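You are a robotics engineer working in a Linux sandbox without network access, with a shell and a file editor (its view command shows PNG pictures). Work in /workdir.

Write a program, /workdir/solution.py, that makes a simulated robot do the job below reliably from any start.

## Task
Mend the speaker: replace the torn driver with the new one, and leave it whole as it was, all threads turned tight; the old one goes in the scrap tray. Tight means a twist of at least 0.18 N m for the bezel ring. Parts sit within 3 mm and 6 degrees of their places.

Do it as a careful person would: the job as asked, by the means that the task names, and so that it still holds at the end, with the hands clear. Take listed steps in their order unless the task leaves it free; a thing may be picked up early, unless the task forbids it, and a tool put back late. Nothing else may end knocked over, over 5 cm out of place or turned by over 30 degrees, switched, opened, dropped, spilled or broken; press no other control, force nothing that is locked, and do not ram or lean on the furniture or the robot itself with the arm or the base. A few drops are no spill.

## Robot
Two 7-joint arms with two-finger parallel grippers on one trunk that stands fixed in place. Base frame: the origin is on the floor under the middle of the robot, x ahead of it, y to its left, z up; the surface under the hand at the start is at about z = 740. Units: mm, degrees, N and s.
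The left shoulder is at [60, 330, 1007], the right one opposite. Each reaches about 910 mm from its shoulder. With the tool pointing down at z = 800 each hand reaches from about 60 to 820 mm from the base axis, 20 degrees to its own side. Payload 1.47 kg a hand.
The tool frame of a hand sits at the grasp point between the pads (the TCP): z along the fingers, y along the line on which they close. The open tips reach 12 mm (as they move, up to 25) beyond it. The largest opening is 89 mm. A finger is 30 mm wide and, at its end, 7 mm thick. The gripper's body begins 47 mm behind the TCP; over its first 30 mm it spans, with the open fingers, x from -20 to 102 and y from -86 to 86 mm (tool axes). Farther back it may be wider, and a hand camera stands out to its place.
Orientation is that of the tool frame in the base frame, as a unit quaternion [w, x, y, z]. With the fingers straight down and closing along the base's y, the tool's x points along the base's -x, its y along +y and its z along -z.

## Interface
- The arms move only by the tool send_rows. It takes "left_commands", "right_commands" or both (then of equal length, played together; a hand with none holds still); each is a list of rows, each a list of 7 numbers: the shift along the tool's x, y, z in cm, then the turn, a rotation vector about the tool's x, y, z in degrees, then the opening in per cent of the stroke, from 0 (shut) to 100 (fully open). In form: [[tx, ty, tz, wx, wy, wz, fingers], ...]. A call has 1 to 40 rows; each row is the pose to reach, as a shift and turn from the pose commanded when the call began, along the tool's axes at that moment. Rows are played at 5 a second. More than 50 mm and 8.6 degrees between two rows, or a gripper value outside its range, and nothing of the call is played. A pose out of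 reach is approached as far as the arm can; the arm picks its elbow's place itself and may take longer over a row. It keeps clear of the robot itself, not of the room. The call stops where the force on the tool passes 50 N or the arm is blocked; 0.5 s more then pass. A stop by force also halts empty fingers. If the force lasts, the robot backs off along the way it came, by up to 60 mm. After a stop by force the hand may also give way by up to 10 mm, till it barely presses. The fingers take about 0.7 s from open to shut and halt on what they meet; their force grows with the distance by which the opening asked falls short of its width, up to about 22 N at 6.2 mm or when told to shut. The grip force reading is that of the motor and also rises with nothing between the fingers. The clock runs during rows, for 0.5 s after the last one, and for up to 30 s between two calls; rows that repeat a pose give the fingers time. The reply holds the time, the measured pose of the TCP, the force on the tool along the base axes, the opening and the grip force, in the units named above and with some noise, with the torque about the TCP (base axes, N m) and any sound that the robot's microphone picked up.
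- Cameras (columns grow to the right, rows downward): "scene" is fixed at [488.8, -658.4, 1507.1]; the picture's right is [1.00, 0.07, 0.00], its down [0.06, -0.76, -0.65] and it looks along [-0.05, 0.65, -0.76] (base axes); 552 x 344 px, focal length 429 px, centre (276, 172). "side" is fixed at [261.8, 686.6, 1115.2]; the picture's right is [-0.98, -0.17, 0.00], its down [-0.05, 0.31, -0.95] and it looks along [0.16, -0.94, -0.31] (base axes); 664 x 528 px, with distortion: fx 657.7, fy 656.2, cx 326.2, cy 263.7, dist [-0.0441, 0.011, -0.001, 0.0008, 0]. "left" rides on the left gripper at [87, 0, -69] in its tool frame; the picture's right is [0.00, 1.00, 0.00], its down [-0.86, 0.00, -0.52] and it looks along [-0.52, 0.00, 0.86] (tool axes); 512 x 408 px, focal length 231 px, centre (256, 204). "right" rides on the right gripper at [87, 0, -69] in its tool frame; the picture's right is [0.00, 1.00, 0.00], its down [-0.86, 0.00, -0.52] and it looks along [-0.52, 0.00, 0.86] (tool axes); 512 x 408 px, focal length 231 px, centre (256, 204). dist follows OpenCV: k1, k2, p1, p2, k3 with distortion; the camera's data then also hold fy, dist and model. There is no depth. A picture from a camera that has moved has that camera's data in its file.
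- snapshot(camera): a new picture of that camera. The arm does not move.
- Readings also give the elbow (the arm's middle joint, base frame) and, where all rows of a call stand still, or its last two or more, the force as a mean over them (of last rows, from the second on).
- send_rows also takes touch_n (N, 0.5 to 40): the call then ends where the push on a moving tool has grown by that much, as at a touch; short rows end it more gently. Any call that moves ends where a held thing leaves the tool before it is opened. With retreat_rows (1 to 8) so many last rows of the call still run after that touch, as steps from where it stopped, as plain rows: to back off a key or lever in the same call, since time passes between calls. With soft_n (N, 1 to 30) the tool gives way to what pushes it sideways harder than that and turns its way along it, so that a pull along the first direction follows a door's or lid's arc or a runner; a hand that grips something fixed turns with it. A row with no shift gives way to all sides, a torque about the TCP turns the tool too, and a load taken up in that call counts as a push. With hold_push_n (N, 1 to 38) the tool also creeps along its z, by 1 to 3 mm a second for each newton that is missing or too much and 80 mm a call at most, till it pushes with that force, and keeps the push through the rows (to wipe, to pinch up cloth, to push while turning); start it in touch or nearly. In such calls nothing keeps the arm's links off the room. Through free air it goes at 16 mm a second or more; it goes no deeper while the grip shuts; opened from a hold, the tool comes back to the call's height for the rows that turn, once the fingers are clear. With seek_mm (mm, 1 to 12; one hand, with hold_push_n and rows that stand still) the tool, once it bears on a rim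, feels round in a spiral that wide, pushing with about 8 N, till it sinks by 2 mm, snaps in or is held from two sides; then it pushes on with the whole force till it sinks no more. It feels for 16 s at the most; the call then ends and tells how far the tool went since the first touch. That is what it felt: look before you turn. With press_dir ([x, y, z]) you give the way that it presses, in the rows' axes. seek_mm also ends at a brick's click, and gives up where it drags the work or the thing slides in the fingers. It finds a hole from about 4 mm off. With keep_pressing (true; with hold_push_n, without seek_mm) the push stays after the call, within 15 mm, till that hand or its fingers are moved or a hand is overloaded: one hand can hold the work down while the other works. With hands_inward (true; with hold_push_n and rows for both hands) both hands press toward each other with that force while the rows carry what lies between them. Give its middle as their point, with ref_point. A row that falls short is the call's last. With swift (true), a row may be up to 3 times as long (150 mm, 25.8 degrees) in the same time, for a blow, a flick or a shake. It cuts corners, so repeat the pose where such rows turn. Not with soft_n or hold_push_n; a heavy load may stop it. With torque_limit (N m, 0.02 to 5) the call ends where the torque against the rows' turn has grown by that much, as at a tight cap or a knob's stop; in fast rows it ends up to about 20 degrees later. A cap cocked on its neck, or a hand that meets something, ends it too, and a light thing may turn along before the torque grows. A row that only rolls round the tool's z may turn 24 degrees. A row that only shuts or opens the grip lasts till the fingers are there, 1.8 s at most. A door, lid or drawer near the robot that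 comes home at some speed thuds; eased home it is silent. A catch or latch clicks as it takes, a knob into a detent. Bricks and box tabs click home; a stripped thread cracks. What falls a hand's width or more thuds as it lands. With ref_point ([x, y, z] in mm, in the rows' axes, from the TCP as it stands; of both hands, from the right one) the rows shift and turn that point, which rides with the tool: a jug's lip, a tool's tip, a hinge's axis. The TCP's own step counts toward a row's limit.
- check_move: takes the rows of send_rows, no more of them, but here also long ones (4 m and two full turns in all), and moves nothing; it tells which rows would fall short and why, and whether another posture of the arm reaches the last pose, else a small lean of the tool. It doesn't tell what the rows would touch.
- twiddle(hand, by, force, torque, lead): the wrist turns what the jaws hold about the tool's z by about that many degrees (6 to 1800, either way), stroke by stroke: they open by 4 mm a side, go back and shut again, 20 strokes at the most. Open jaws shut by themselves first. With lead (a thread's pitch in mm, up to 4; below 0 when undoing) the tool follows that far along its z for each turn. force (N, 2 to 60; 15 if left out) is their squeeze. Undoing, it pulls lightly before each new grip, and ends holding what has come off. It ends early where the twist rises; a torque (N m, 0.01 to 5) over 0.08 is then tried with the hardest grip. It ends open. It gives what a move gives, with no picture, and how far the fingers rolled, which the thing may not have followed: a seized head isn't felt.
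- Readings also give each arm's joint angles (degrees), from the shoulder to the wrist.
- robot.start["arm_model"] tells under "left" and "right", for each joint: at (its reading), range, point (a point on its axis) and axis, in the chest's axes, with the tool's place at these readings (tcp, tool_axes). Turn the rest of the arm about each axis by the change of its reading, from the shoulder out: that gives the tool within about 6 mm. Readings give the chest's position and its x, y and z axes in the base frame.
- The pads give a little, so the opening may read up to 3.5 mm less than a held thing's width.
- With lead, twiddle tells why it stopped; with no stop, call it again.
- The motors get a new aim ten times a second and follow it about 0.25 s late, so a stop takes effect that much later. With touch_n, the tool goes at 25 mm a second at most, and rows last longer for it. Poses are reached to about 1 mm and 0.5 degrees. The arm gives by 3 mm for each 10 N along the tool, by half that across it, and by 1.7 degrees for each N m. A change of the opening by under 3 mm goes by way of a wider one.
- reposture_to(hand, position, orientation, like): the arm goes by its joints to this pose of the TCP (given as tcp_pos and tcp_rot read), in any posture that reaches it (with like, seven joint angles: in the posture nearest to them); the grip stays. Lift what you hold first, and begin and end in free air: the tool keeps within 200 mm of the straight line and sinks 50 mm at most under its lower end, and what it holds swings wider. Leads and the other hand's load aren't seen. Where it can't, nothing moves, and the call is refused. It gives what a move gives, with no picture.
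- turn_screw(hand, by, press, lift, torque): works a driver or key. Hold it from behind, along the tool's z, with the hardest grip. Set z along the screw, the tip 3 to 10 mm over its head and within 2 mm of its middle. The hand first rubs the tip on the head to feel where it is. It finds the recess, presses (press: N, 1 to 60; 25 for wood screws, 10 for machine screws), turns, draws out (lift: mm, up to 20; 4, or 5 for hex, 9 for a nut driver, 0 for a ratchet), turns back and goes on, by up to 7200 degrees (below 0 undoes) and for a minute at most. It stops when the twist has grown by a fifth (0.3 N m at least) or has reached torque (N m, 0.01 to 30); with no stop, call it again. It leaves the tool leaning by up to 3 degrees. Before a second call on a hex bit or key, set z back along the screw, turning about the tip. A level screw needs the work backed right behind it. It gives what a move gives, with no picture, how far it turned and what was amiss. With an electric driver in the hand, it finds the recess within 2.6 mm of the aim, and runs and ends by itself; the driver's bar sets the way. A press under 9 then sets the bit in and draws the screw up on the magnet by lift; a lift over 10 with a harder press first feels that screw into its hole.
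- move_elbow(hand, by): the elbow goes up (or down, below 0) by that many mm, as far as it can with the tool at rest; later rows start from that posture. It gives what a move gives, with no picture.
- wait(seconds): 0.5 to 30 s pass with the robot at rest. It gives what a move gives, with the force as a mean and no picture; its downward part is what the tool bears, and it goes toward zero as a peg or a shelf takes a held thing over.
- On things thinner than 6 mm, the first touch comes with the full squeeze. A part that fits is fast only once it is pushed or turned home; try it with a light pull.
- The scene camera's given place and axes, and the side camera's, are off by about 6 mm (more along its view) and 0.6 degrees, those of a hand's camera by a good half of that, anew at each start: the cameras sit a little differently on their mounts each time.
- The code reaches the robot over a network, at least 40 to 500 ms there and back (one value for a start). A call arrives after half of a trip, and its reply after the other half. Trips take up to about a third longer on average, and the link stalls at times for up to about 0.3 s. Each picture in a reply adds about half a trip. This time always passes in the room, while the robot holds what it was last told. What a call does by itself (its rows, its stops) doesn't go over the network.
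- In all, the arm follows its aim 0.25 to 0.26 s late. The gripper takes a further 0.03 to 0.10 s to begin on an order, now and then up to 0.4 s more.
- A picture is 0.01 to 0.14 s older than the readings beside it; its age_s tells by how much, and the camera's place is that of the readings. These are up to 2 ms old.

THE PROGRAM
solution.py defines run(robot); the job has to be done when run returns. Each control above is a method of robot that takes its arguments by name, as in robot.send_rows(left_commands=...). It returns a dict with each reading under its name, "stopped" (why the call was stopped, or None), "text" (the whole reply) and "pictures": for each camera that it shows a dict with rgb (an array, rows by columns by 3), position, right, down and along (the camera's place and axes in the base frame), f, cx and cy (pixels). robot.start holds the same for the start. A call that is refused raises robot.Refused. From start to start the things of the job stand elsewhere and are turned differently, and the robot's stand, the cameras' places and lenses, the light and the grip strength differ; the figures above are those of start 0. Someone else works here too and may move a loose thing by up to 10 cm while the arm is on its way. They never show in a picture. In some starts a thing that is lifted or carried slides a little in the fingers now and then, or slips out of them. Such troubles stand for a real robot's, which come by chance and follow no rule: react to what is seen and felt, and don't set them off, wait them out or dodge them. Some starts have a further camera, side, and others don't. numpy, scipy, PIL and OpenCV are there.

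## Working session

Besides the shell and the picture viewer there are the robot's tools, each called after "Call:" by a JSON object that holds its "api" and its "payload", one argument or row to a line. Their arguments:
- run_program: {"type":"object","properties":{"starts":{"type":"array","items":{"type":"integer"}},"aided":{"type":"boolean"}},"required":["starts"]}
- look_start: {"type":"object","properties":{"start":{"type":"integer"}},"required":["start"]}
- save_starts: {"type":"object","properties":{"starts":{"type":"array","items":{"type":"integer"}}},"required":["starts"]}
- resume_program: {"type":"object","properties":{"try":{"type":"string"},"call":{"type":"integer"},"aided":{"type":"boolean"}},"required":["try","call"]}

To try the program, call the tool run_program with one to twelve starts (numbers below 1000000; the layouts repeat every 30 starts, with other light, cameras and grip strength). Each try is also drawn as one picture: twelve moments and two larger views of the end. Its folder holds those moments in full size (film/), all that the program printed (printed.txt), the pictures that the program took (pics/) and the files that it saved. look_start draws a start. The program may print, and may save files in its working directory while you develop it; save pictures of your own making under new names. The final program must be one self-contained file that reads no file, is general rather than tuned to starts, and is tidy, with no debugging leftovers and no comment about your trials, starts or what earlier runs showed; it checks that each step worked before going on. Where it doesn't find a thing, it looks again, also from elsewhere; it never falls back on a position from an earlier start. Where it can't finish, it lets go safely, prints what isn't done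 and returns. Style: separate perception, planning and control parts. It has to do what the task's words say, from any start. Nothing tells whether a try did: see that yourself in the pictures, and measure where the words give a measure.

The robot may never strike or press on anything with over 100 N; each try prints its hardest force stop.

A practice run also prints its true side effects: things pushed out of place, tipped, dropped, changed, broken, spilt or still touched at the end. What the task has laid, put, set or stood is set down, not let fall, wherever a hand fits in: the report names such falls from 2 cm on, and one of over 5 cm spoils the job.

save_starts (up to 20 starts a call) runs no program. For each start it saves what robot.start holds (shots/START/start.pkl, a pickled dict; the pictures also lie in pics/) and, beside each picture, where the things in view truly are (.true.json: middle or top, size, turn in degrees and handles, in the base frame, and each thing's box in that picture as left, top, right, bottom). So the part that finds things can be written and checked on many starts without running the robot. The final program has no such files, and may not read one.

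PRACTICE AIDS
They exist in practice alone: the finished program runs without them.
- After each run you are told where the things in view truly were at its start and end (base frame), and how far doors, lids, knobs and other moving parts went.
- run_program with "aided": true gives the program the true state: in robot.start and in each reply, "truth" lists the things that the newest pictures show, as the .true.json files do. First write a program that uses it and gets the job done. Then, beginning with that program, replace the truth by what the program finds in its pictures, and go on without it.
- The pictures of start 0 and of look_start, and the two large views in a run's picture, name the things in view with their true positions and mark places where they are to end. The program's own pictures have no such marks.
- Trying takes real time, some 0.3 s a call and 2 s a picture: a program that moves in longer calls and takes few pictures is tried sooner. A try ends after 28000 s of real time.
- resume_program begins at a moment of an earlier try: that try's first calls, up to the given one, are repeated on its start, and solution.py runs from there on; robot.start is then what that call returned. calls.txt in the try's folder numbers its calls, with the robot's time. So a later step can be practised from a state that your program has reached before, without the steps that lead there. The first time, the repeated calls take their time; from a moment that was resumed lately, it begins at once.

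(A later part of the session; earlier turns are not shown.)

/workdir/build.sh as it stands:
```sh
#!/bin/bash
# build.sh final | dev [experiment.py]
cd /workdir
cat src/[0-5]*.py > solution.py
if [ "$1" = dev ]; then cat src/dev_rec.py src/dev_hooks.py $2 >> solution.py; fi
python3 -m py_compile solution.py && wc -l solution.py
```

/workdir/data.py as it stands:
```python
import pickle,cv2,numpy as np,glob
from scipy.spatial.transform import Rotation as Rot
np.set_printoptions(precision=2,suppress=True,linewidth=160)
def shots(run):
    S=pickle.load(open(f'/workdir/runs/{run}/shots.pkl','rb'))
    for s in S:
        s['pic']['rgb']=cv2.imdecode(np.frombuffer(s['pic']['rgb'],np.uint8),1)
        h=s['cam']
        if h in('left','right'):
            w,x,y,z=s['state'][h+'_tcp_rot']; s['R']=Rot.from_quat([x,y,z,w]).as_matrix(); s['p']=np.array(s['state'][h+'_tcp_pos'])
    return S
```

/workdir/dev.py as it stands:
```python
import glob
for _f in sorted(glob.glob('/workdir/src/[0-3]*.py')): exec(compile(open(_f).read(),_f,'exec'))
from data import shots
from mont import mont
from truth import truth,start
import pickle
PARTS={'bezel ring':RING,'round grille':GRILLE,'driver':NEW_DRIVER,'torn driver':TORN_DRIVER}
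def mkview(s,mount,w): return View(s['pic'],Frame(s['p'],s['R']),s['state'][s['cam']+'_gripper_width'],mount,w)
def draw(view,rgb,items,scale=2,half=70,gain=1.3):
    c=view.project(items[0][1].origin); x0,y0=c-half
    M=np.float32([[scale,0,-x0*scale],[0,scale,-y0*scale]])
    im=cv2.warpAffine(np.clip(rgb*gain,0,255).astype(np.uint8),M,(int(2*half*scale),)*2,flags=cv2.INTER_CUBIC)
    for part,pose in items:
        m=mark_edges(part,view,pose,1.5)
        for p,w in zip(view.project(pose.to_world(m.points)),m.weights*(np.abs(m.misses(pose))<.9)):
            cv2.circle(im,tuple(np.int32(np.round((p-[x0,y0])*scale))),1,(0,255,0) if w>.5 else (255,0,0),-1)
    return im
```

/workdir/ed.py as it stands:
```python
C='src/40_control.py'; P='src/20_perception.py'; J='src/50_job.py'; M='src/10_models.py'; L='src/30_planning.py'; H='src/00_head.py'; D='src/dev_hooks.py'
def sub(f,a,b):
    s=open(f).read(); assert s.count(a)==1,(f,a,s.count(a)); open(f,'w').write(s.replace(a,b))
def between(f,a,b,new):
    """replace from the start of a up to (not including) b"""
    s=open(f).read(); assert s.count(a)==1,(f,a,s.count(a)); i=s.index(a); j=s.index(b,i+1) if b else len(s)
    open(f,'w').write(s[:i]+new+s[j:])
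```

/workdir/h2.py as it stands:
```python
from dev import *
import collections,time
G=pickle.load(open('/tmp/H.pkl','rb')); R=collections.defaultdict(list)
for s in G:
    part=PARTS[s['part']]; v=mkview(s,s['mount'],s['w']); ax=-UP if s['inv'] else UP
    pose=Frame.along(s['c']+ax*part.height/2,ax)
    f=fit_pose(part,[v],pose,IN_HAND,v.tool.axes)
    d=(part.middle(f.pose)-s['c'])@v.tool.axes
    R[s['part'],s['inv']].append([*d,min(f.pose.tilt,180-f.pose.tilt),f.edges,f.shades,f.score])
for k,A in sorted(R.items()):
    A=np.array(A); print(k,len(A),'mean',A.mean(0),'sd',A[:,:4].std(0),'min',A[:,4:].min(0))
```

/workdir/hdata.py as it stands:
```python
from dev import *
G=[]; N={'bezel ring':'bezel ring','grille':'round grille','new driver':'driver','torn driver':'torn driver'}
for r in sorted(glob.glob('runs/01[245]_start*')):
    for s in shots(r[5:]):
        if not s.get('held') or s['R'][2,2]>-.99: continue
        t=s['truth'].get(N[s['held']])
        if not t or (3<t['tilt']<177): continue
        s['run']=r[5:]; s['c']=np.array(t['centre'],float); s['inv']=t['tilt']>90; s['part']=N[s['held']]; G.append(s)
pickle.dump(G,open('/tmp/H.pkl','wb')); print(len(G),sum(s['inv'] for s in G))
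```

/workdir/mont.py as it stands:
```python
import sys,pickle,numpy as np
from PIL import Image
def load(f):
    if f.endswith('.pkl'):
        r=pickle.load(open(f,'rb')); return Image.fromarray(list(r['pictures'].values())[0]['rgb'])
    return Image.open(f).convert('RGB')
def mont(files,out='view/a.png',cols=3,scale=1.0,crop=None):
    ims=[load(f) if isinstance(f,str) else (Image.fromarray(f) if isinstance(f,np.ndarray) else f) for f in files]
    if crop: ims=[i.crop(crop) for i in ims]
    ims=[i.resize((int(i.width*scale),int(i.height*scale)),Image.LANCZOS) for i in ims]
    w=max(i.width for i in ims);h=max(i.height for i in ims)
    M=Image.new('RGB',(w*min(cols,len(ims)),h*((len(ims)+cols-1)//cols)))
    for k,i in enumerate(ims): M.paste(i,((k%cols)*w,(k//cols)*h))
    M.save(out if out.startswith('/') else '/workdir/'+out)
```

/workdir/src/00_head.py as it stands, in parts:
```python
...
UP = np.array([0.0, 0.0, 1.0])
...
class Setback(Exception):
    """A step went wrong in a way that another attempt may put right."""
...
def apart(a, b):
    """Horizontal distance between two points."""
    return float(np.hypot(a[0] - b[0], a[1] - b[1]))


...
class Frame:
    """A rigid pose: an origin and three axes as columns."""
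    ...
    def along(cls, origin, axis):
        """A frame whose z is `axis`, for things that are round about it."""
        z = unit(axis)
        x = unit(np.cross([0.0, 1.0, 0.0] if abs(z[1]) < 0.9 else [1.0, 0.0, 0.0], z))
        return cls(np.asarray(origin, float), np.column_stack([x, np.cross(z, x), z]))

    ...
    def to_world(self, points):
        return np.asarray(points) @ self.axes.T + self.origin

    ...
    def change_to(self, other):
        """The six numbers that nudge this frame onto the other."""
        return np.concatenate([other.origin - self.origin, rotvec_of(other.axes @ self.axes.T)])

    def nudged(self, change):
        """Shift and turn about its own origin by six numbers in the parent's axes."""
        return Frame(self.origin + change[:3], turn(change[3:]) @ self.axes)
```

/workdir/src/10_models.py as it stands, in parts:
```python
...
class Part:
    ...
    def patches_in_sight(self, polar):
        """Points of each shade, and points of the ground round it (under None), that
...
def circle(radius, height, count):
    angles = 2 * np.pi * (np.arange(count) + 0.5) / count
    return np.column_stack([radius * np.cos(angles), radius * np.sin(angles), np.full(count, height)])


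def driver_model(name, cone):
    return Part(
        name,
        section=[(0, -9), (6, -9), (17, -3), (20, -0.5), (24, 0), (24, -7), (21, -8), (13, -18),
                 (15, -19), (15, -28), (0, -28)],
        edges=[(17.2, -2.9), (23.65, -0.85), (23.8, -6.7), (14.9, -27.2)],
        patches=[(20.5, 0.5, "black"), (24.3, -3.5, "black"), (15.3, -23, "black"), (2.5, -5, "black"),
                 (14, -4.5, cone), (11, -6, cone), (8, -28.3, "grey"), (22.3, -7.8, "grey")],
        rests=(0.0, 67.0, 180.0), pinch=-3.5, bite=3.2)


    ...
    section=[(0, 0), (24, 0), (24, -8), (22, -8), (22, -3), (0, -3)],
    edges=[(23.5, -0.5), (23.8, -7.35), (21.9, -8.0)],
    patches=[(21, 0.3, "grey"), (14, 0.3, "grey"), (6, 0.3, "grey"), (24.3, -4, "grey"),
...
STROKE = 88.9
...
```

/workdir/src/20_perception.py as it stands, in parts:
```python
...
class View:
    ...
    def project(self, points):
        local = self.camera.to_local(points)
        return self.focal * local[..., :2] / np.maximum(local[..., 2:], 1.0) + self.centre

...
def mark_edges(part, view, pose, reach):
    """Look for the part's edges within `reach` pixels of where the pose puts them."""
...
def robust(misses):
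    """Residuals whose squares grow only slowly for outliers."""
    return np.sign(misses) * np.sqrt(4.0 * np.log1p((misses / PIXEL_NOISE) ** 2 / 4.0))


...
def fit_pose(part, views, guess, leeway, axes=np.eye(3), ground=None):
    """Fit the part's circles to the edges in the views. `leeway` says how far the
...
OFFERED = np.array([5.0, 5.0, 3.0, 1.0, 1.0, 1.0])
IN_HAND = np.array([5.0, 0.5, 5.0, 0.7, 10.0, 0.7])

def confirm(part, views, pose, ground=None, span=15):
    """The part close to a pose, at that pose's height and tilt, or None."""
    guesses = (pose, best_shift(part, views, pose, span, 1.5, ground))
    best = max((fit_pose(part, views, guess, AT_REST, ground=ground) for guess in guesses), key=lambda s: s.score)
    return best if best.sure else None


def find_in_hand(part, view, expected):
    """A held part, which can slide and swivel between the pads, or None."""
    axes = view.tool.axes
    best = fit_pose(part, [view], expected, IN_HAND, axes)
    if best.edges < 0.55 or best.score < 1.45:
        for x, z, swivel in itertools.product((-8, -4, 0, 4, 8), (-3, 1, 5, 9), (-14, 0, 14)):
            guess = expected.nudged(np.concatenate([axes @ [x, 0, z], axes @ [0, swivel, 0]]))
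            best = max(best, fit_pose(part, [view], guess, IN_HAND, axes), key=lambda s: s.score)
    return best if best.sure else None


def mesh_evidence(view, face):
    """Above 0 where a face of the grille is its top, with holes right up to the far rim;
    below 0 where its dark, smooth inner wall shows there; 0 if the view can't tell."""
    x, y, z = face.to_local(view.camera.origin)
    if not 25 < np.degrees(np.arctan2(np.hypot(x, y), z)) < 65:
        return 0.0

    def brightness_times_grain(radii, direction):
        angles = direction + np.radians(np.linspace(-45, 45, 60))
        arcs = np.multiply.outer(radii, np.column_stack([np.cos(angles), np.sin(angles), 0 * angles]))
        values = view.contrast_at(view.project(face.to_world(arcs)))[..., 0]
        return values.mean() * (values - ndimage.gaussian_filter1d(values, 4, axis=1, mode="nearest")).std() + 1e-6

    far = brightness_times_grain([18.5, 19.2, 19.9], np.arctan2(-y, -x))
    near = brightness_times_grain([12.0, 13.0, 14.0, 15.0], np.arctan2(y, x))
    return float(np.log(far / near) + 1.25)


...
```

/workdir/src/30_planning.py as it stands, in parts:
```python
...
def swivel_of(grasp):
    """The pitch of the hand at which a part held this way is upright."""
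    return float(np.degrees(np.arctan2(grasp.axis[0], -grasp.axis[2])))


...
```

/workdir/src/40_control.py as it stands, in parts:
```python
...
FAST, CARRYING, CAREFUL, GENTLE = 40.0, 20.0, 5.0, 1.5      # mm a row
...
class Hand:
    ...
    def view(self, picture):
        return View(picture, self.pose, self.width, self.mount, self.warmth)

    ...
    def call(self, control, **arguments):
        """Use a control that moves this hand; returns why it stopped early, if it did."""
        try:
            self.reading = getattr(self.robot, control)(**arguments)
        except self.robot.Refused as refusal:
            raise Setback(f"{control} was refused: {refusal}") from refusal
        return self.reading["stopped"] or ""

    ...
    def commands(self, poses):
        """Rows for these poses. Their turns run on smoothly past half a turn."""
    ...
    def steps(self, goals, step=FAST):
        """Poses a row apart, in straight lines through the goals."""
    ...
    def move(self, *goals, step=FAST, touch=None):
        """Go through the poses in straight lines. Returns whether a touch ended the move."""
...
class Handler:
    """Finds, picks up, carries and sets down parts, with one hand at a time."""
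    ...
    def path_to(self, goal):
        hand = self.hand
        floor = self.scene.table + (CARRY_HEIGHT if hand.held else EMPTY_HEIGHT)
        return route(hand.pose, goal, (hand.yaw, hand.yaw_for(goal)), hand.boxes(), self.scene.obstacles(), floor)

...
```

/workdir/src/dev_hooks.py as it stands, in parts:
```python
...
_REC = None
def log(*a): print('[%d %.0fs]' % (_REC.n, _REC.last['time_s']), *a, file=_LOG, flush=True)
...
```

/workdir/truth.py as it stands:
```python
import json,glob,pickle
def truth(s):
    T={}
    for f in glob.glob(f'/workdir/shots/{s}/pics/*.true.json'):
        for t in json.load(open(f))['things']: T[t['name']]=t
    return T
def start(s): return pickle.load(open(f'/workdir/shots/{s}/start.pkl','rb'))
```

```bash
cd /workdir && cat > tune4.py <<'E'
from dev import *
import collections
G=pickle.load(open('/tmp/T.pkl','rb'))
def stats(items,part,label):
    R=collections.defaultdict(list)
    for s,v in items:
        o=s['o']+s['dz']*UP; held=s['tag'].startswith('take')
        g=confirm(part,[v],Frame.along(o,UP),span=3)
        if not g: R['miss'].append([0]); continue
        f=fit_pose(part,[v],g.pose,IN_HAND,v.tool.axes) if held else fit_pose(part,[v],g.pose,np.array([8,8,8,.3,.3,3.]))
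        R['held' if held else ('look' if s['tag'][:5] in('reach','let_g','squar') else 'insp')].append([*((f.pose.origin-o)@v.tool.axes),f.pose.tilt,f.edges,*((g.pose.origin-o)@v.tool.axes)])
    for k,A in sorted(R.items()): print('  ',label,k,len(A),np.mean(A,0),np.std(A,0)[:4])
for names in (('driver','torn driver'),('round grille',),('bezel ring',)):
    part=PARTS[names[0]]
    items=[(s,mkview(s,s['mount'],s['w'])) for s in G if s['part'] in names][:110]
    for s,v in items: s['pic']=None
    if len(names)>1: part.patches=[p for p in part.patches if p[2] not in('pale','dull')]; part.patches_in_sight.cache_clear()
    print(names,len(items)); stats(items,part,'before')
    for it in range(2):
        D=[]
        for s,v in items:
            g=confirm(part,[v],Frame.along(s['o']+s['dz']*UP,UP),span=3)
            if not g: continue
            k=mark_edges(part,v,g.pose,1.5); rad=np.hypot(*k.points[:,:2].T)
            idx=np.argmin([np.hypot(rad-r,k.points[:,2]-h) for r,h in part.edges],0)
            D.append((s,v,k,k.points[:,:2]/rad[:,None],idx,g.pose))
        e0=np.array(part.edges,float); n=e0.size
        def res(x):
            e=x[:n].reshape(-1,2); out=[(e-e0).ravel()/.3]
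            for j,(s,v,k,u,idx,pose) in enumerate(D):
                d=x[n+3*j:n+3*j+3]
                P_=Frame(s['o']+s['dz']*UP+d,np.eye(3)@Frame.along(s['o'],UP).axes)
                p=np.column_stack([u*e[idx,:1],e[idx,1]])
                out+= [d/[.2,.2,.15],k.weights*robust(((v.project(P_.to_world(p))-k.pixels)*k.normals).sum(1))]
            return np.concatenate(out)
        from scipy.sparse import lil_matrix
        m=n+sum(3+len(d[2].weights) for d in D); Sp=lil_matrix((m,n+3*len(D))); Sp[:,:n]=1; r=n
        for j,d in enumerate(D): L=3+len(d[2].weights); Sp[r:r+L,n+3*j:n+3*j+3]=1; r+=L
        x=least_squares(res,np.r_[e0.ravel(),np.concatenate([d[5].origin-d[0]['o']-d[0]['dz']*UP for d in D])],jac_sparsity=Sp,max_nfev=25).x
        part.edges=[tuple(a) for a in x[:n].reshape(-1,2).round(2).tolist()]
        print('  ',part.edges,np.bincount(np.concatenate([d[4] for d in D]),np.concatenate([d[2].weights for d in D])).round())
    stats(items,part,'after')
E
time python3 tune4.py
```

```text
('driver', 'torn driver') 85
   before held 13 [ 0.38 -0.2  -0.87  0.47  0.83  0.24 -0.21 -0.7 ] [0.3  0.48 0.48 0.21]
   before insp 6 [ 0.73  0.18 -1.77  0.55  0.94  0.33  0.19 -1.18] [0.34 0.5  0.34 0.25]
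   before look 66 [ 0.63  0.02 -1.31  0.43  0.9   0.31  0.02 -0.82] [0.44 0.34 0.39 0.28]
   [(17.36, -2.5), (23.8, -0.28), (23.94, -6.37), (14.49, -27.63)] [2032. 1697.  751.  264.]
   [(17.36, -2.49), (23.8, -0.27), (23.94, -6.38), (14.31, -28.0)] [2032. 1703.  816.  280.]
   after held 13 [-0.32 -0.2   0.32  0.5   0.83 -0.11 -0.21  0.09] [0.36 0.48 0.55 0.23]
   after insp 6 [ 0.04  0.19 -0.48  0.43  0.94 -0.06  0.2  -0.32] [0.32 0.5  0.34 0.29]
   after look 66 [ 0.05  0.02 -0.03  0.32  0.9   0.04  0.02 -0.02] [0.43 0.34 0.4  0.21]
('round grille',) 110
   before insp 9 [ 1.04  0.03 -1.47  0.53  0.89  0.51  0.02 -0.71] [0.39 0.47 0.28 0.21]
   before look 101 [ 0.78 -0.11 -1.15  0.69  0.95  0.52 -0.11 -0.72] [0.34 0.39 0.25 0.17]
   [(23.85, -0.51), (23.87, -7.51), (21.9, -8.0)] [2584.  921.]
   [(23.85, -0.52), (23.72, -7.89), (21.9, -8.0)] [2594.  996.]
   after insp 9 [ 0.19 -0.02 -0.17  0.42  0.91  0.12 -0.01 -0.06] [0.45 0.46 0.43 0.27]
   after look 101 [-0.06 -0.12  0.11  0.38  0.95 -0.02 -0.11  0.03] [0.34 0.39 0.28 0.15]
('bezel ring',) 109
   before insp 58 [0.05 0.07 0.15 0.46 0.9  0.11 0.07 0.06] [0.45 0.33 0.47 0.24]
   before look 51 [-0.2  -0.06  0.51  0.42  0.88 -0.03 -0.05  0.26] [0.38 0.35 0.42 0.16]
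   [(29.26, -0.37), (21.49, -0.21), (29.05, -28.56), (25.18, -29.86)] [2602. 2615.  516.  564.]
   [(29.26, -0.38), (21.49, -0.22), (29.01, -28.64), (25.26, -29.85)] [2603. 2615.  475.  575.]
   after insp 58 [ 0.02  0.07 -0.01  0.42  0.9   0.03  0.07 -0.03] [0.43 0.33 0.41 0.25]
   after look 51 [-0.12 -0.05  0.16  0.34  0.88 -0.06 -0.04  0.07] [0.36 0.35 0.41 0.19]
real	2m49.002s
user	2m32.624s
sys	0m6.907s
```

```bash
cd /workdir && python3 - <<'E'
from ed import *
sub(M,'edges=[(17.2, -2.9), (23.65, -0.85), (23.8, -6.7), (14.9, -27.2)]','edges=[(17.35, -2.5), (23.8, -0.3), (23.95, -6.4), (14.6, -27.6)]')
sub(M,'edges=[(23.5, -0.5), (23.8, -7.35), (21.9, -8.0)]','edges=[(23.85, -0.5), (23.8, -7.6), (21.9, -8.0)]')
E
sed -i "s/runs\/01\[245\]_start/runs\/01[457]_start/" hdata.py && python3 hdata.py && python3 h2.py
```

```text
115 25
('bezel ring', False) 31 mean [-0.8  -0.27 -0.09  0.55  0.86  0.83  1.69] sd [0.57 0.34 0.75 0.27] min [0.73 0.83 1.56]
('bezel ring', True) 2 mean [-1.3   0.15  0.03  0.87  0.79  0.75  1.53] sd [0.06 0.18 0.38 0.46] min [0.74 0.73 1.48]
('driver', False) 12 mean [-0.32 -0.03 -0.44  0.54  0.79  0.9   1.69] sd [0.62 0.44 0.98 0.35] min [0.65 0.83 1.52]
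('driver', True) 6 mean [-0.06  0.2  -0.17  1.8   0.77  0.91  1.68] sd [0.37 0.32 0.34 0.49] min [0.69 0.88 1.57]
('round grille', False) 35 mean [-0.29 -0.21 -0.58  0.81  0.91  0.68  1.6 ] sd [0.62 0.42 0.7  1.14] min [0.8  0.56 1.49]
('round grille', True) 17 mean [-0.14  0.17 -0.47  0.94  0.84  0.61  1.45] sd [0.41 0.3  0.52 0.73] min [0.72 0.46 1.24]
('torn driver', False) 12 mean [-0.02  0.13 -0.24  0.49  0.89  0.88  1.77] sd [0.34 0.26 0.39 0.18] min [0.86 0.84 1.7 ]
```

```bash
cd /workdir && python3 - <<'E'
from ed import *
between(P,'def find_in_hand','def mesh_evidence','''def find_in_hand(part, view, expected):
    """A held part, which can slide and swivel between the pads, or None."""
    def merit(sighting):
        change = expected.change_to(sighting.pose)
        return sighting.edges + sighting.score - 0.02 * np.linalg.norm(change[:3]) - 0.007 * np.linalg.norm(change[3:])

    axes = view.tool.axes
    best = fit_pose(part, [view], expected, IN_HAND, axes)
    if best.edges < 0.7:
        for x, z, swivel in itertools.product((-8, -4, 0, 4, 8), (-3, 1, 5, 9), (-14, 0, 14)):
            guess = expected.nudged(np.concatenate([axes @ [x, 0, z], axes @ [0, swivel, 0]]))
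            best = max(best, fit_pose(part, [view], guess, IN_HAND, axes), key=merit)
    return best if best.edges > 0.5 and best.score > 1.15 else None


''')
E
cat > h3.py <<'E'
from dev import *
import collections,time
G=pickle.load(open('/tmp/H.pkl','rb')); R=collections.defaultdict(list); rng=np.random.default_rng(1)
for s in G:
    part=PARTS[s['part']]; v=mkview(s,s['mount'],s['w']); ax=-UP if s['inv'] else UP
    pose=Frame.along(s['c']+ax*part.height/2,ax); A=v.tool.axes
    ref=fit_pose(part,[v],pose,IN_HAND,A).pose
    for k in range(2):
        d=np.r_[A@[rng.uniform(-3,3),0,rng.uniform(-6,1)],A@[0,rng.uniform(-8,8)*k,0]]
        t=time.process_time(); f=find_in_hand(part,v,ref.nudged(d)); t=time.process_time()-t
        e=ref.change_to(f.pose) if f else np.full(6,99.)
        R[s['part'],s['inv']].append([np.linalg.norm(e[:3]),np.linalg.norm(e[3:]),t])
        if np.linalg.norm(e[:3])>1.2 or np.linalg.norm(e[3:])>3: print(s['run'],s['n'],s['part'],s['inv'],d[:3]@A,(d[3:]@A)[1].round(1),'->',e[:3]@A,(e[3:]@A)[1].round(1),f and (round(f.edges,2),round(f.shades,2)))
for k,A in sorted(R.items()):
    A=np.array(A); print(k,len(A),'median',np.median(A,0),'max',A.max(0))
E
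time python3 h3.py
```

```text
014_start13 164 round grille False [-2.63  0.   -1.51] 5.6 -> [-5.17  0.13  1.58] 5.9 (0.79, 0.82)
015_start14 93 round grille False [-2.85  0.   -1.29] 6.7 -> [-4.66  0.21  0.79] 7.2 (0.8, 0.81)
015_start14 135 round grille True [-1.53 -0.   -0.62] -4.6 -> [ 0.69  0.34 -1.59] -1.3 (0.7, 0.62)
015_start15 132 round grille True [ 1.14  0.   -2.5 ] 0.0 -> [ 0.88 -0.53 -1.52] -0.3 (0.77, 0.59)
015_start17 205 round grille False [-2.07 -0.   -2.43] 0.0 -> [-5.04  0.04  1.29] 6.5 (0.88, 0.78)
015_start17 209 round grille False [-2.72  0.   -4.78] 0.0 -> [-4.08  0.31 -0.53] 8.5 (0.78, 0.74)
015_start17 209 round grille False [ 0.22  0.   -2.84] 7.3 -> [-5.19 -0.02  1.8 ] 5.6 (0.75, 0.75)
017_start14 151 round grille False [-1.4   0.   -4.02] 5.2 -> [-4.69 -0.2   1.16] 6.4 (0.82, 0.82)
017_start15 216 round grille False [-0.59 -0.   -3.54] 0.0 -> [-2.73 -0.02 -0.37] 7.5 (0.91, 0.81)
017_start15 216 round grille False [-1.98 -0.   -1.7 ] -7.4 -> [-2.77 -0.02 -0.32] 7.5 (0.91, 0.81)
017_start16 156 round grille False [ 2.33 -0.    0.34] 0.0 -> [ 3.25 -0.22 -0.1 ] -7.1 (0.82, 0.68)
017_start17 90 round grille False [-2.85  0.   -4.82] 4.0 -> [-5.4   0.05  1.77] 6.3 (0.84, 0.79)
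017_start17 196 bezel ring False [-2.59  0.   -5.37] 5.3 -> [-1.36  0.02  2.51] 2.9 (0.66, 0.77)
017_start19 91 round grille False [-1.69  0.   -1.8 ] 0.0 -> [-5.02 -0.1   1.49] 5.9 (0.72, 0.81)
('bezel ring', False) 62 median [0.03 0.04 2.73] max [2.86 2.89 3.52]
('bezel ring', True) 4 median [0.04 0.04 3.01] max [0.08 0.06 3.08]
('driver', False) 24 median [0.02 0.05 0.08] max [0.59 0.41 3.38]
('driver', True) 12 median [0.03 0.03 2.9 ] max [0.79 2.8  3.46]
('round grille', False) 70 median [0.05 0.11 0.04] max [5.68 8.66 2.97]
('round grille', True) 34 median [0.06 0.14 2.83] max [1.83 2.04 3.32]
('torn driver', False) 24 median [0.01 0.04 2.96] max [0.1  0.32 3.42]
real	6m26.656s
user	6m15.555s
sys	0m1.461s
```

```bash
cd /workdir && cat > h4.py <<'E'
import pickle,glob,numpy as np
from scipy.spatial.transform import Rotation as Rot
np.set_printoptions(precision=1,suppress=True,linewidth=160)
N={'bezel ring':'bezel ring','grille':'round grille','new driver':'driver','torn driver':'torn driver'}
for r in sorted(glob.glob('runs/01[0-7]_start*')):
    try: S=pickle.load(open(r+'/shots.pkl','rb'))
    except Exception: continue
    base=None
    for s in S:
        h=s['cam']
        if h not in('left','right'): continue
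        w,x,y,z=s['state'][h+'_tcp_rot']; R=Rot.from_quat([x,y,z,w]).as_matrix(); p=np.array(s['state'][h+'_tcp_pos'])
        name=s.get('held') or (s['tag'][5:] if s['tag'].startswith('take ') else None)
        t=name and s['truth'].get(N.get(name))
        if not t or R[2,2]>-.99: continue
        d=(np.array(t['centre'])-p)@R; tilt=min(t['tilt'],180-t['tilt'])
        if s['tag'].startswith('take '): base=(name,d); continue
        if base and base[0]==name and (np.linalg.norm(d-base[1])>2 or tilt>2): print(r[5:],s['n'],name,d-base[1],'tilt',tilt)
E
python3 h4.py | head -50
```

```text
014_start13 71 bezel ring [-0.5  0.7  7.1] tilt 0
014_start13 115 grille [-0.   0.8 -7.4] tilt 0
014_start13 118 grille [ 0.   0.4 -7.9] tilt 1
014_start13 120 grille [-0.2  0.3 -7.7] tilt 1
014_start13 194 bezel ring [-1.4  0.2  7. ] tilt 0
014_start13 237 bezel ring [-1.6 -0.   6.2] tilt 0
014_start13 240 bezel ring [-1.5 -0.5 16.3] tilt 1
015_start14 93 grille [-0.5  0.  -2.1] tilt 2
015_start14 135 grille [ 2.7 -0.  -5.4] tilt 0
015_start14 139 grille [ 2.6  0.3 -5.4] tilt 1
015_start14 142 grille [ 3.1  0.4 -5.1] tilt 1
015_start14 211 new driver [ -2.5   0.1 -30.3] tilt 1
015_start14 215 new driver [ -2.2  -0.2 -30.5] tilt 0
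015_start14 217 new driver [ -1.8  -0.4 -30.3] tilt 0
015_start15 132 grille [-1.3 -0.4 -8.2] tilt 0
015_start15 276 grille [-1.3 -0.2 -6.4] tilt 1
015_start15 314 new driver [  0.2   0.9 -32.1] tilt 7
015_start15 318 new driver [ -0.8   0.4 -32.4] tilt 7
015_start15 320 new driver [ -0.    0.1 -32.7] tilt 6
015_start16 128 grille [ 0.  -0.7 -5.3] tilt 2
015_start16 132 grille [-0.7 -0.3 -5.3] tilt 5
015_start17 135 grille [-1.  -0.7 -7.6] tilt 0
015_start17 139 grille [-0.4 -0.3 -8.4] tilt 0
015_start17 141 grille [-0.9 -0.1 -8.1] tilt 0
015_start17 161 grille [-0.9 -0.1 -8.6] tilt 2
015_start17 163 grille [-0.2  0.  -8.6] tilt 2
015_start17 237 new driver [ -0.8   0.2 -30.6] tilt 1
015_start17 265 new driver [ -1.4   0.1 -30.5] tilt 0
015_start17 268 new driver [ -0.6   0.1 -30.6] tilt 1
015_start18 135 grille [-2.4 -0.8 -7.1] tilt 1
015_start18 139 grille [-2.5 -1.  -7.2] tilt 2
015_start18 215 grille [-0.   0.6 -8.2] tilt 1
015_start18 219 grille [-0.1  0.2 -7.8] tilt 1
015_start18 260 grille [ 5.6 -0.4 -9.4] tilt 1
```

```bash
cd /workdir && python3 - <<'E'
from ed import *
between(P,'def find_in_hand','def mesh_evidence','''def find_in_hand(part, view, expected):
    """A held part, which can slide between the pads and, less readily, swivel; or None."""
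    def merit(sighting):
        change = expected.change_to(sighting.pose)
        return sighting.edges + sighting.score - 0.02 * np.linalg.norm(change[:3]) - 0.015 * np.linalg.norm(change[3:])

    def best_of(leeway, *offsets):
        guesses = [expected.nudged(np.concatenate([axes @ [x, 0, z], axes @ [0, swivel, 0]]))
                   for x, z, swivel in itertools.product(*offsets)]
        return max((fit_pose(part, [view], guess, leeway, axes) for guess in guesses), key=merit)

    axes = view.tool.axes
    best = best_of(SLIDING, (-3, 0, 3), (-3, 0, 3, 6, 9), [0])
    best = max(best, fit_pose(part, [view], best.pose, SWIVELLING, axes), key=lambda sighting: sighting.score)
    if best.edges < 0.62:
        best = max(best, best_of(SWIVELLING, (-8, -4, 0, 4, 8), (-3, 1, 5, 9, 13), (-14, 0, 14)), key=merit)
    return best if best.edges > 0.5 and best.score > 1.15 else None


''')
sub(P,'IN_HAND = np.array([5.0, 0.5, 5.0, 0.7, 10.0, 0.7])','SLIDING = np.array([5.0, 0.5, 5.0, 0.7, 0.3, 0.7])\nSWIVELLING = np.array([5.0, 0.5, 5.0, 0.7, 10.0, 0.7])')
E
sed -i 's/IN_HAND/SWIVELLING/' h2.py h3.py tune4.py; sed -i 's/ref=fit_pose(part,\[v\],pose,SWIVELLING,A).pose/ref=fit_pose(part,[v],fit_pose(part,[v],pose,SLIDING,A).pose,SWIVELLING,A).pose/; s/rng.uniform(-8,8)\*k/rng.uniform(-5,5)*k/' h3.py; time python3 h3.py
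```

```text
015_start14 93 round grille False [-2.85  0.   -1.29] 4.2 -> [-4.72  0.24  0.86] 7.2 (0.8, 0.81)
015_start14 135 round grille True [-1.53 -0.   -0.62] -2.9 -> [-1.2   0.06  1.1 ] -1.6 (0.84, 0.62)
015_start15 132 round grille True [-0.07 -0.   -4.51] -3.7 -> [ 0.89 -0.56 -1.52] -0.2 (0.81, 0.6)
015_start15 276 round grille True [ 2.05 -0.   -3.27] 4.7 -> [-3.22 -0.    1.57] 3.9 (0.63, 0.69)
015_start17 209 round grille False [ 0.22  0.   -2.84] 4.6 -> [-4.37  0.2   0.62] 7.1 (0.82, 0.75)
015_start18 260 round grille True [-2.86 -0.   -5.54] 4.6 -> [-8.01 -0.41  3.42] 5.9 (0.68, 0.61)
017_start14 137 driver False [-2.72  0.   -5.52] -4.2 -> [-1.24  0.1   1.68] -2.6 (0.68, 0.86)
017_start15 216 round grille False [-1.98 -0.   -1.7 ] -4.6 -> [ 3.81 -0.22 -0.88] -6.0 (0.88, 0.7)
017_start16 137 driver False [ 1.29 -0.    0.75] 2.6 -> [ 0.79 -0.04 -0.96] 1.5 (0.74, 0.88)
017_start18 183 round grille False [ 2.7   0.   -4.42] -3.4 -> [ 4.89 -0.3  -2.54] -3.8 (0.7, 0.73)
('bezel ring', False) 62 median [0.01 0.03 0.75] max [0.46 0.48 0.89]
('bezel ring', True) 4 median [0.03 0.03 0.7 ] max [0.04 0.25 0.76]
('driver', False) 24 median [0.01 0.03 0.7 ] max [2.09 2.64 0.84]
('driver', True) 12 median [0.03 0.03 0.74] max [0.51 0.87 0.82]
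('round grille', False) 70 median [0.03 0.08 0.62] max [5.52 7.27 0.8 ]
('round grille', True) 34 median [0.05 0.1  0.72] max [8.72 5.93 0.88]
('torn driver', False) 24 median [0.02 0.06 0.68] max [0.38 0.84 0.79]
real	2m57.630s
user	2m52.888s
sys	0m1.682s
```

```bash
cd /workdir && python3 - <<'E'
from ed import *
s=open(J).read()
s=''.join(l for l in s.splitlines(True) if not l.lstrip().startswith('log('))
open(J,'w').write(s)
E
cat > e4.py <<'E'
_go_over=Handler.go_over
_drops={'left':2}
def _dropping(self,goal):
    hand=self.hand
    if 'rng' not in _drops: _drops['rng']=np.random.default_rng(int(abs(_REC.start['left_tcp_pos'][0]*1000+_REC.start['right_tcp_pos'][1]*77))+_SEED)
    rng=_drops['rng']
    if hand.held and _drops['left'] and rng.random()<0.4 and abs(swivel_of(hand.grasp))<10:
        path=self.path_to(goal); c=self.scene.holder.origin
        near=[k for k,p in enumerate(path) if 20<apart(p.origin,c)<95 and k>0]
        if near:
            _drops['left']-=1; k=near[rng.integers(len(near))]; part=hand.held
            hand.move(path[0],step=10.0)
            poses=hand.steps(path[1:k+2],CARRYING); j=min(range(len(poses)),key=lambda i:apart(poses[i].origin,path[k].origin))
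            rows=hand.commands(poses)[hand.side+'_commands']
            for r in rows[max(j-1,0):]: r[6]=100*(hand.width+9)/STROKE
            rows+= [rows[-1]]*2+[rows[-1][:6]+[0]]*3
            hand.call('send_rows',**{hand.side+'_commands':rows[:40]}); hand.aim=hand.pose
            log('FORCED DROP',part.name,hand.pose.origin)
            raise Setback('forced drop of the '+part.name)
    return _go_over(self,goal)
Handler.go_over=_dropping
_SEED=0
E
./build.sh dev e4.py
```

```text
1826 solution.py
```

Call:
{"api": "run_program", "payload": {
  "starts": [20,21,22,23,24,25],
  "aided": true
}}

```text
start 20: the program ran to its end; ended at 920 s after 577 calls; force stops 0; side effects: none; picture: runs/018_start20/film.png
truly, at the start (base frame, mm): driver middle [434.0, -192.0, 754.0], turned -161.0 degrees; round grille middle [410.0, -60.0, 828.0], turned -90.0 degrees; bezel ring middle [410.0, -60.0, 820.0], turned -90.0 degrees; torn driver middle [410.0, -60.0, 810.0], turned -90.0 degrees; can scrap top [354.0, 127.0, 744.0], turned -63.0 degrees; scrap tray middle [354.0, 127.0, 752.0], turned -63.0 degrees; leaflet middle [668.0, -129.0, 873.0], turned -96.0 degrees
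truly, at the end (base frame, mm): driver middle [410.0, -60.0, 810.0], turned -161.0 degrees; round grille middle [412.0, -56.0, 828.0], turned -163.0 degrees; bezel ring middle [270.0, 109.0, 768.0], turned -97.0 degrees; torn driver middle [355.0, 127.0, 758.0], turned -91.0 degrees; can scrap top [355.0, 127.0, 744.0], turned -63.0 degrees; spider ring middle [320.0, -600.0, 746.0], turned -90.0 degrees; woofer cone middle [480.0, -650.0, 755.0], turned -90.0 degrees; voice coil middle [310.0, -720.0, 769.0], turned -90.0 degrees
Setback: forced drop of the grille.
Setback: forced drop of the bezel ring.
Stopped: the bezel ring is nowhere to be seen.
Not done: screw the bezel ring on tight.

start 21: the program ran to its end; ended at 828 s after 503 calls; force stops 0; side effects: none; picture: runs/018_start21/film.png
truly, at the start (base frame, mm): driver middle [421.0, -200.0, 754.0], turned 24.0 degrees; round grille middle [410.0, -60.0, 828.0], turned -90.0 degrees; bezel ring middle [410.0, -60.0, 820.0], turned -90.0 degrees; torn driver middle [410.0, -60.0, 810.0], turned -90.0 degrees; can scrap top [389.0, 150.0, 744.0], turned -58.0 degrees; leaflet middle [653.0, 27.0, 873.0], turned -98.0 degrees; scrap tray middle [389.0, 150.0, 752.0], turned -58.0 degrees
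truly, at the end (base frame, mm): driver middle [409.0, -60.0, 810.0], turned 19.0 degrees; round grille middle [317.0, -230.0, 762.0], turned -157.0 degrees; bezel ring middle [310.0, -199.0, 755.0], turned -95.0 degrees; torn driver middle [389.0, 149.0, 758.0], turned -90.0 degrees; can scrap top [389.0, 150.0, 744.0], turned -58.0 degrees; spider ring middle [320.0, -600.0, 746.0], turned -90.0 degrees; woofer cone middle [480.0, -650.0, 755.0], turned -90.0 degrees; voice coil middle [310.0, -720.0, 769.0], turned -90.0 degrees; scrap tray middle [389.0, 150.0, 752.0], turned -58.0 degrees
Setback: forced drop of the grille.
Setback: the new driver is not where it was.
Setback: forced drop of the grille.
Stopped: the grille is nowhere to be seen.
Not done: put the grille back; screw the bezel ring on tight.

start 22: the program ran to its end; ended at 741 s after 415 calls; force stops 0; side effects: can grille is still touched; can torn was dropped, not set down; picture: runs/018_start22/film.png
truly, at the start (base frame, mm): driver middle [394.0, -199.0, 754.0], turned 17.0 degrees; round grille middle [510.0, -10.0, 828.0], turned -90.0 degrees; bezel ring middle [510.0, -10.0, 820.0], turned -90.0 degrees; torn driver middle [510.0, -10.0, 810.0], turned -90.0 degrees; can scrap top [487.0, 190.0, 744.0], turned -59.0 degrees; scrap tray middle [487.0, 190.0, 752.0], turned -59.0 degrees
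truly, at the end (base frame, mm): driver middle [394.0, -199.0, 754.0], turned 17.0 degrees; round grille middle [390.0, 430.0, 1058.0], turned 172.0 degrees; bezel ring middle [511.0, -148.0, 755.0], turned 46.0 degrees; torn driver middle [591.0, 156.0, 760.0], turned -56.0 degrees; can scrap top [485.0, 192.0, 744.0], turned -57.0 degrees; spider ring middle [420.0, -550.0, 746.0], turned -90.0 degrees; voice coil middle [410.0, -670.0, 769.0], turned -90.0 degrees; woofer cone middle [580.0, -600.0, 755.0], turned -90.0 degrees; scrap tray middle [485.0, 192.0, 752.0], turned -57.0 degrees
Setback: forced drop of the bezel ring.
Setback: forced drop of the torn driver.
Setback: the fingers missed the torn driver.
Setback: the torn driver is not where it was.
Setback: the torn driver does not sit in the fingers as it should.
Setback: the torn driver is not where it was.
Stopped: there is no free place for the torn driver.
While leaving: there is no free place for the torn driver.
Not done: put the torn driver in the scrap tray; fit the new driver; put the grille back; screw the bezel ring on tight.

start 23: the program ran to its end; ended at 673 s after 420 calls; force stops 0; side effects: can grille on the floor; picture: runs/018_start23/film.png
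truly, at the start (base frame, mm): driver middle [361.0, -298.0, 754.0], turned 163.0 degrees; round grille middle [410.0, -110.0, 828.0], turned -90.0 degrees; bezel ring middle [410.0, -110.0, 820.0], turned -90.0 degrees; torn driver middle [410.0, -110.0, 810.0], turned -90.0 degrees; can scrap top [288.0, 87.0, 744.0], turned -100.0 degrees; scrap tray middle [288.0, 87.0, 752.0], turned -100.0 degrees
truly, at the end (base frame, mm): driver middle [361.0, -298.0, 754.0], turned 163.0 degrees; round grille middle [-104.0, -442.0, 4.0], turned 153.0 degrees; bezel ring middle [410.0, -211.0, 759.0], turned 179.0 degrees; torn driver middle [410.0, -110.0, 810.0], turned -90.0 degrees; can scrap top [288.0, 87.0, 744.0], turned -100.0 degrees; spider ring middle [320.0, -650.0, 746.0], turned -90.0 degrees; woofer cone middle [480.0, -700.0, 755.0], turned -90.0 degrees
Setback: forced drop of the bezel ring.
Setback: forced drop of the grille.
Stopped: the grille is nowhere to be seen.
Not done: put the torn driver in the scrap tray; fit the new driver; put the grille back; screw the bezel ring on tight.

start 24: the program ran to its end; ended at 733 s after 336 calls; force stops 0; side effects: none; picture: runs/018_start24/film.png
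truly, at the start (base frame, mm): driver middle [320.0, -69.0, 754.0], turned -133.0 degrees; round grille middle [410.0, 90.0, 828.0], turned -90.0 degrees; bezel ring middle [410.0, 90.0, 820.0], turned -90.0 degrees; torn driver middle [410.0, 90.0, 810.0], turned -90.0 degrees; can scrap top [424.0, 264.0, 744.0], turned -98.0 degrees; scrap tray middle [424.0, 264.0, 752.0], turned -98.0 degrees; leaflet middle [682.0, 113.0, 873.0], turned -103.0 degrees
truly, at the end (base frame, mm): driver middle [409.0, 90.0, 810.0], turned -133.0 degrees; round grille middle [410.0, 90.0, 828.0], turned -145.0 degrees; bezel ring middle [410.0, 90.0, 820.0], turned 73.0 degrees; torn driver middle [424.0, 263.0, 758.0], turned -90.0 degrees; can scrap top [424.0, 264.0, 744.0], turned -98.0 degrees; woofer cone middle [480.0, -500.0, 755.0], turned -90.0 degrees; spider ring middle [320.0, -450.0, 746.0], turned -90.0 degrees; voice coil middle [310.0, -570.0, 769.0], turned -90.0 degrees; scrap tray middle [424.0, 264.0, 752.0], turned -98.0 degrees; woofer frame middle [417.0, -740.0, 782.0], turned -90.0 degrees
Setback: the left arm fell short.
Setback: forced drop of the grille.
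Setback: forced drop of the grille.
The speaker is mended.

start 25: the program ran to its end; ended at 759 s after 387 calls; force stops 0; side effects: none; picture: runs/018_start25/film.png
truly, at the start (base frame, mm): driver middle [506.0, -248.0, 754.0], turned 119.0 degrees; round grille middle [560.0, -110.0, 828.0], turned -90.0 degrees; bezel ring middle [560.0, -110.0, 820.0], turned -90.0 degrees; torn driver middle [560.0, -110.0, 810.0], turned -90.0 degrees; can scrap top [493.0, 86.0, 744.0], turned -106.0 degrees; scrap tray middle [493.0, 86.0, 752.0], turned -106.0 degrees; leaflet middle [844.0, -45.0, 873.0], turned -76.0 degrees
truly, at the end (base frame, mm): driver middle [560.0, -110.0, 810.0], turned 116.0 degrees; round grille middle [561.0, -110.0, 828.0], turned -93.0 degrees; bezel ring middle [774.0, -252.0, 770.0], turned -165.0 degrees; can scrap top [489.0, 91.0, 744.0], turned -108.0 degrees; spider ring middle [470.0, -650.0, 746.0], turned -90.0 degrees
Setback: forced drop of the bezel ring.
Setback: forced drop of the torn driver.
Setback: the torn driver is not where it was.
Setback: the torn driver slipped out of the fingers.
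Setback: the right arm fell short.
Setback: the right arm fell short.
Setback: the right arm fell short.
Setback: the right arm fell short.
Setback: the right arm fell short.
Setback: the right arm fell short.
Setback: the right arm fell short.
Setback: the right arm fell short.
Setback: the right arm fell short.
Setback: the right arm fell short.
Setback: the right arm fell short.
Setback: the right arm fell short.
Setback: the right arm fell short.
Setback: the right arm fell short.
Setback: the right arm fell short.
Setback: the right arm fell short.
Setback: the right arm fell short.
Setback: the right arm fell short.
Setback: the right arm fell short.
Setback: the right arm fell short.
Setback: the right arm fell short.
Stopped: too much has gone wrong.
Not done: screw the bezel ring on tight.
```

```bash
cd /workdir && for s in 20 21; do echo "=== $s"; grep -v CHECK runs/018_start$s/log.txt | tac | sed '/FORCED/q' | tac | sed -E 's/S\(F\(//g; s/ +/ /g' | cut -c1-230 | head -24; done
```

```text
=== 20
[210 413s] FORCED DROP bezel ring [408.9 -59. 876.3]
[210 413s] !! screw_on Setback('forced drop of the bezel ring')
[210 413s] recover
[213 420s] search bezel ring [408.9 -59. 876.3]
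[213 420s] inspect bezel ring [409.8 -59.7 835.3]
[223 428s] make_out None bezel ring TRUE [270.0, 109.0, 768.0] t90 2.3s
[227 436s] spot_part [[473. -80.1 769.8] t89.8 h-30) e0.69 s0.93) [477.6 -34.2 769.8] t89.8 h34) e0.56 s0.87) [406.2 23. 769.9] t89.8 h92) e0.34 s0.83)] bezel ring mid [460.1 -72.6 769.7] TRUE [270.0, 109.0, 768.0] t90 2.4s
[227 436s] inspect bezel ring [460.1 -72.6 769.7]
[239 449s] make_out None bezel ring TRUE [270.0, 109.0, 768.0] t90 2.4s
[239 449s] inspect bezel ring [465.3 -42.7 769.7]
[250 464s] make_out None bezel ring TRUE [270.0, 109.0, 768.0] t90 2.6s
[254 471s] spot_part [[473.2 -62.4 769.9] t90.3 h-4) e0.54 s0.92) [ 456. -104.5 779.8] t89.6 h-32) e0.40 s0.86) [460.8 -15.4 779.8] t89.8 h24) e0.34 s0.87)] bezel ring mid [458.2 -61.5 770. ] TRUE [270.0, 109.0, 768.0] t90 2.5s
[254 471s] inspect bezel ring [443.3 -96.5 779.7]
[266 485s] make_out None bezel ring TRUE [270.0, 109.0, 768.0] t90 2.2s
[269 491s] spot_part [[478.2 -54.2 769.9] t89.8 h-179) e0.73 s0.90) [239.8 135.7 769.8] t90.2 h150) e0.34 s0.80) [ 382.4 -139.4 769.8] t89.9 h-89) e0.24 s0.87)] bezel ring mid [493.2 -53.9 769.8] TRUE [270.0, 109.0, 768.0] t90 2.4
[269 491s] inspect bezel ring [493.2 -53.9 769.8]
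[281 506s] make_out None bezel ring TRUE [270.0, 109.0, 768.0] t90 2.8s
[281 506s] inspect bezel ring [252.8 128.2 769.8]
[293 523s] make_out None bezel ring TRUE [270.0, 109.0, 768.0] t90 1.9s
[298 531s] spot_part [[ 450.2 -134. 769.8] t90.1 h-174) e0.55 s0.75) [595.1 61.8 770.3] t0.1 h57) e0.33 s0.83) [595.8 15.9 740.4] t179.5 h-21) e0.42 s0.72)] bezel ring mid [ 465.1 -132.5 769.8] TRUE [270.0, 109.0, 768.0] t90 3.0s
[298 531s] inspect bezel ring [ 465.1 -132.5 769.8]
[314 553s] make_out None bezel ring TRUE [270.0, 109.0, 768.0] t90 2.6s
[314 553s] inspect bezel ring [595.1 61.8 755.3]
[327 571s] make_out None bezel ring TRUE [270.0, 109.0, 768.0] t90 2.3s
=== 21
[201 408s] FORCED DROP grille [ 400.8 -107.2 865.3]
[201 408s] !! fit Setback('forced drop of the grille')
[201 408s] recover
[204 415s] search grille [ 400.8 -107.2 865.3]
[209 422s] spot_part [[572.1 -1.9 740.8] t179.6 h141) e0.51 s0.77) [453.1 -43.4 758.8] t0.2 h32) e0.59 s0.63) [ 557.9 -153.8 740.8] t179.9 h-145) e0.39 s0.80)] grille mid [572.1 -1.9 744.8] TRUE [317.0, -230.0, 762.0] t57 1.7s
[209 422s] inspect grille [572.1 -1.9 744.8]
[220 436s] make_out None grille TRUE [317.0, -230.0, 762.0] t57 0.4s
[220 436s] inspect grille [453.1 -43.4 754.8]
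[233 452s] make_out None grille TRUE [317.0, -230.0, 762.0] t57 2.5s
[237 460s] spot_part [[ 554.3 -155.8 740.8] t179.9 h113) e0.28 s0.80) [578.9 40.5 740.8] t179.9 h170) e0.32 s0.74) [407.4 0. 758.9] t0.1 h-129) e0.38 s0.66)] grille mid [ 554.4 -155.9 744.8] TRUE [317.0, -230.0, 762.0] t57 1.9s
[237 460s] inspect grille [ 554.4 -155.9 744.8]
[248 474s] make_out None grille TRUE [317.0, -230.0, 762.0] t57 0.5s
[248 474s] inspect grille [578.9 40.5 744.8]
[259 488s] make_out None grille TRUE [317.0, -230.0, 762.0] t57 0.4s
[262 494s] spot_part [[499. -70.7 748.8] t0.2 h-123) e0.56 s0.67) [565.4 -88.1 741. ] t179.4 h-1) e0.42 s0.75) [571. -53.3 741. ] t179.6 h-7) e0.34 s0.74)] grille mid [499. -70.7 744.8] TRUE [317.0, -230.0, 762.0] t57 1.9s
[262 494s] inspect grille [499. -70.7 744.8]
[276 512s] make_out None grille TRUE [317.0, -230.0, 762.0] t57 2.4s
[276 512s] inspect grille [565.3 -88.1 745. ]
[287 528s] make_out None grille TRUE [317.0, -230.0, 762.0] t57 0.4s
[290 533s] spot_part [[ 553. -147. 740.8] t179.9 h54) e0.29 s0.83) [ 605.2 -163. 740.8] t179.9 h-78) e0.34 s0.72) [ 642.5 -166.6 740.7] t179.8 h-95) e0.24 s0.71)] grille mid [ 553. -147. 744.8] TRUE [317.0, -230.0, 762.0] t57 1.5s
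[290 533s] inspect grille [ 553. -147. 744.8]
[301 547s] make_out None grille TRUE [317.0, -230.0, 762.0] t57 0.5s
[301 547s] inspect grille [ 605.2 -163. 744.8]
[312 560s] make_out None grille TRUE [317.0, -230.0, 762.0] t57 0.4s
```

```bash
cd /workdir && cat > lk.py <<'E'
"""lk.py RUN PARTNAME n n n ... : crops of shots round the true place of a part"""
from dev import *
import sys
S={s['n']:s for s in shots(sys.argv[1])}; ims=[]
for n in sys.argv[3:]:
    s=S[int(n)]; v=mkview(s,s['mount'],s['w']); t=s['truth'].get(sys.argv[2]); print(n,s['tag'],s['p'],t)
    im=s['pic']['rgb'].copy()
    if t: cv2.circle(im,tuple(np.int32(v.project(np.array(t['centre'])))),3,(255,0,0),-1)
    ims.append(im)
mont(ims,cols=min(3,len(ims)) if len(ims)!=4 else 2)
E
python3 - <<'E'
import pickle
for r,name in (('20','bezel ring'),('21','round grille')):
    S=pickle.load(open('/workdir/runs/018_start%s/shots.pkl'%r,'rb'))
    print(r,[(s['n'],s['tag'][:4]) for s in S[-60:] if name in s['truth']][:40]); print([s['truth'][name] for s in S if name in s['truth']][-1])
E
```

```text
20 [(281, 'insp'), (287, 'insp'), (293, 'insp'), (298, 'sear'), (304, 'insp'), (309, 'insp'), (314, 'insp'), (319, 'insp'), (323, 'insp'), (327, 'insp'), (330, 'sear'), (333, 'insp'), (337, 'insp'), (341, 'insp'), (345, 'insp'), (349, 'insp'), (353, 'insp'), (359, 'sear'), (363, 'insp'), (368, 'insp'), (373, 'insp'), (378, 'insp'), (383, 'insp'), (388, 'insp'), (394, 'sear'), (399, 'insp'), (403, 'insp'), (407, 'insp'), (412, 'insp'), (416, 'insp'), (420, 'insp'), (426, 'sear'), (430, 'insp'), (435, 'insp'), (441, 'insp'), (446, 'insp'), (452, 'insp'), (457, 'insp'), (465, 'sear'), (469, 'insp')]
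{'name': 'bezel ring', 'centre': [270.0, 109.0, 768.0], 'size': [59.0, 59.0, 30.0], 'yaw': -97.0, 'tilt': 90, 'foot_top_z': [727.0, 810.0]}
21 [(248, 'insp'), (251, 'insp'), (255, 'insp'), (259, 'insp'), (262, 'sear'), (266, 'insp'), (271, 'insp'), (276, 'insp'), (279, 'insp'), (283, 'insp'), (287, 'insp'), (290, 'sear'), (293, 'insp'), (297, 'insp'), (301, 'insp'), (304, 'insp'), (308, 'insp'), (312, 'insp'), (316, 'sear'), (321, 'insp'), (329, 'insp'), (334, 'insp'), (339, 'insp'), (344, 'insp'), (350, 'sear'), (353, 'insp'), (357, 'insp'), (360, 'insp'), (363, 'insp'), (367, 'insp'), (371, 'insp'), (374, 'sear'), (378, 'insp'), (384, 'insp'), (389, 'insp'), (395, 'insp'), (400, 'insp'), (405, 'insp'), (412, 'sear'), (417, 'insp')]
{'name': 'round grille', 'centre': [317.0, -230.0, 762.0], 'size': [48.0, 48.0, 8.0], 'yaw': -157.0, 'tilt': 57, 'foot_top_z': [734.0, 790.0]}
```

```bash
cd /workdir && python3 lk.py 018_start20 "bezel ring" 227 254 269 287 293 298 | cut -c1-80 && cp view/a.png view/b.png && python3 lk.py 018_start21 "round grille" 209 237 262 290 | cut -c1-80
```

```text
227 search bezel ring [409.1 -59.1 939.7] {'name': 'bezel ring', 'centre': [270.
254 search bezel ring [460.2 -58.6 939.5] {'name': 'bezel ring', 'centre': [270.
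269 search bezel ring [299.1 -60.3 939.4] {'name': 'bezel ring', 'centre': [270.
287 inspect bezel ring [253.3 129.5 830.2] {'name': 'bezel ring', 'centre': [270
293 inspect bezel ring [252.7 127.3 830.4] {'name': 'bezel ring', 'centre': [270
298 search bezel ring [460.9 142.2 941. ] {'name': 'bezel ring', 'centre': [270.
209 search grille [ 400.5 -108.2  940.5] {'name': 'round grille', 'centre': [317
237 search grille [460.4 -59.6 941.2] {'name': 'round grille', 'centre': [317.0,
262 search grille [300.4 -59.2 942.2] {'name': 'round grille', 'centre': [317.0,
290 search grille [ 460.6 -260.5  940.6] {'name': 'round grille', 'centre': [317
```

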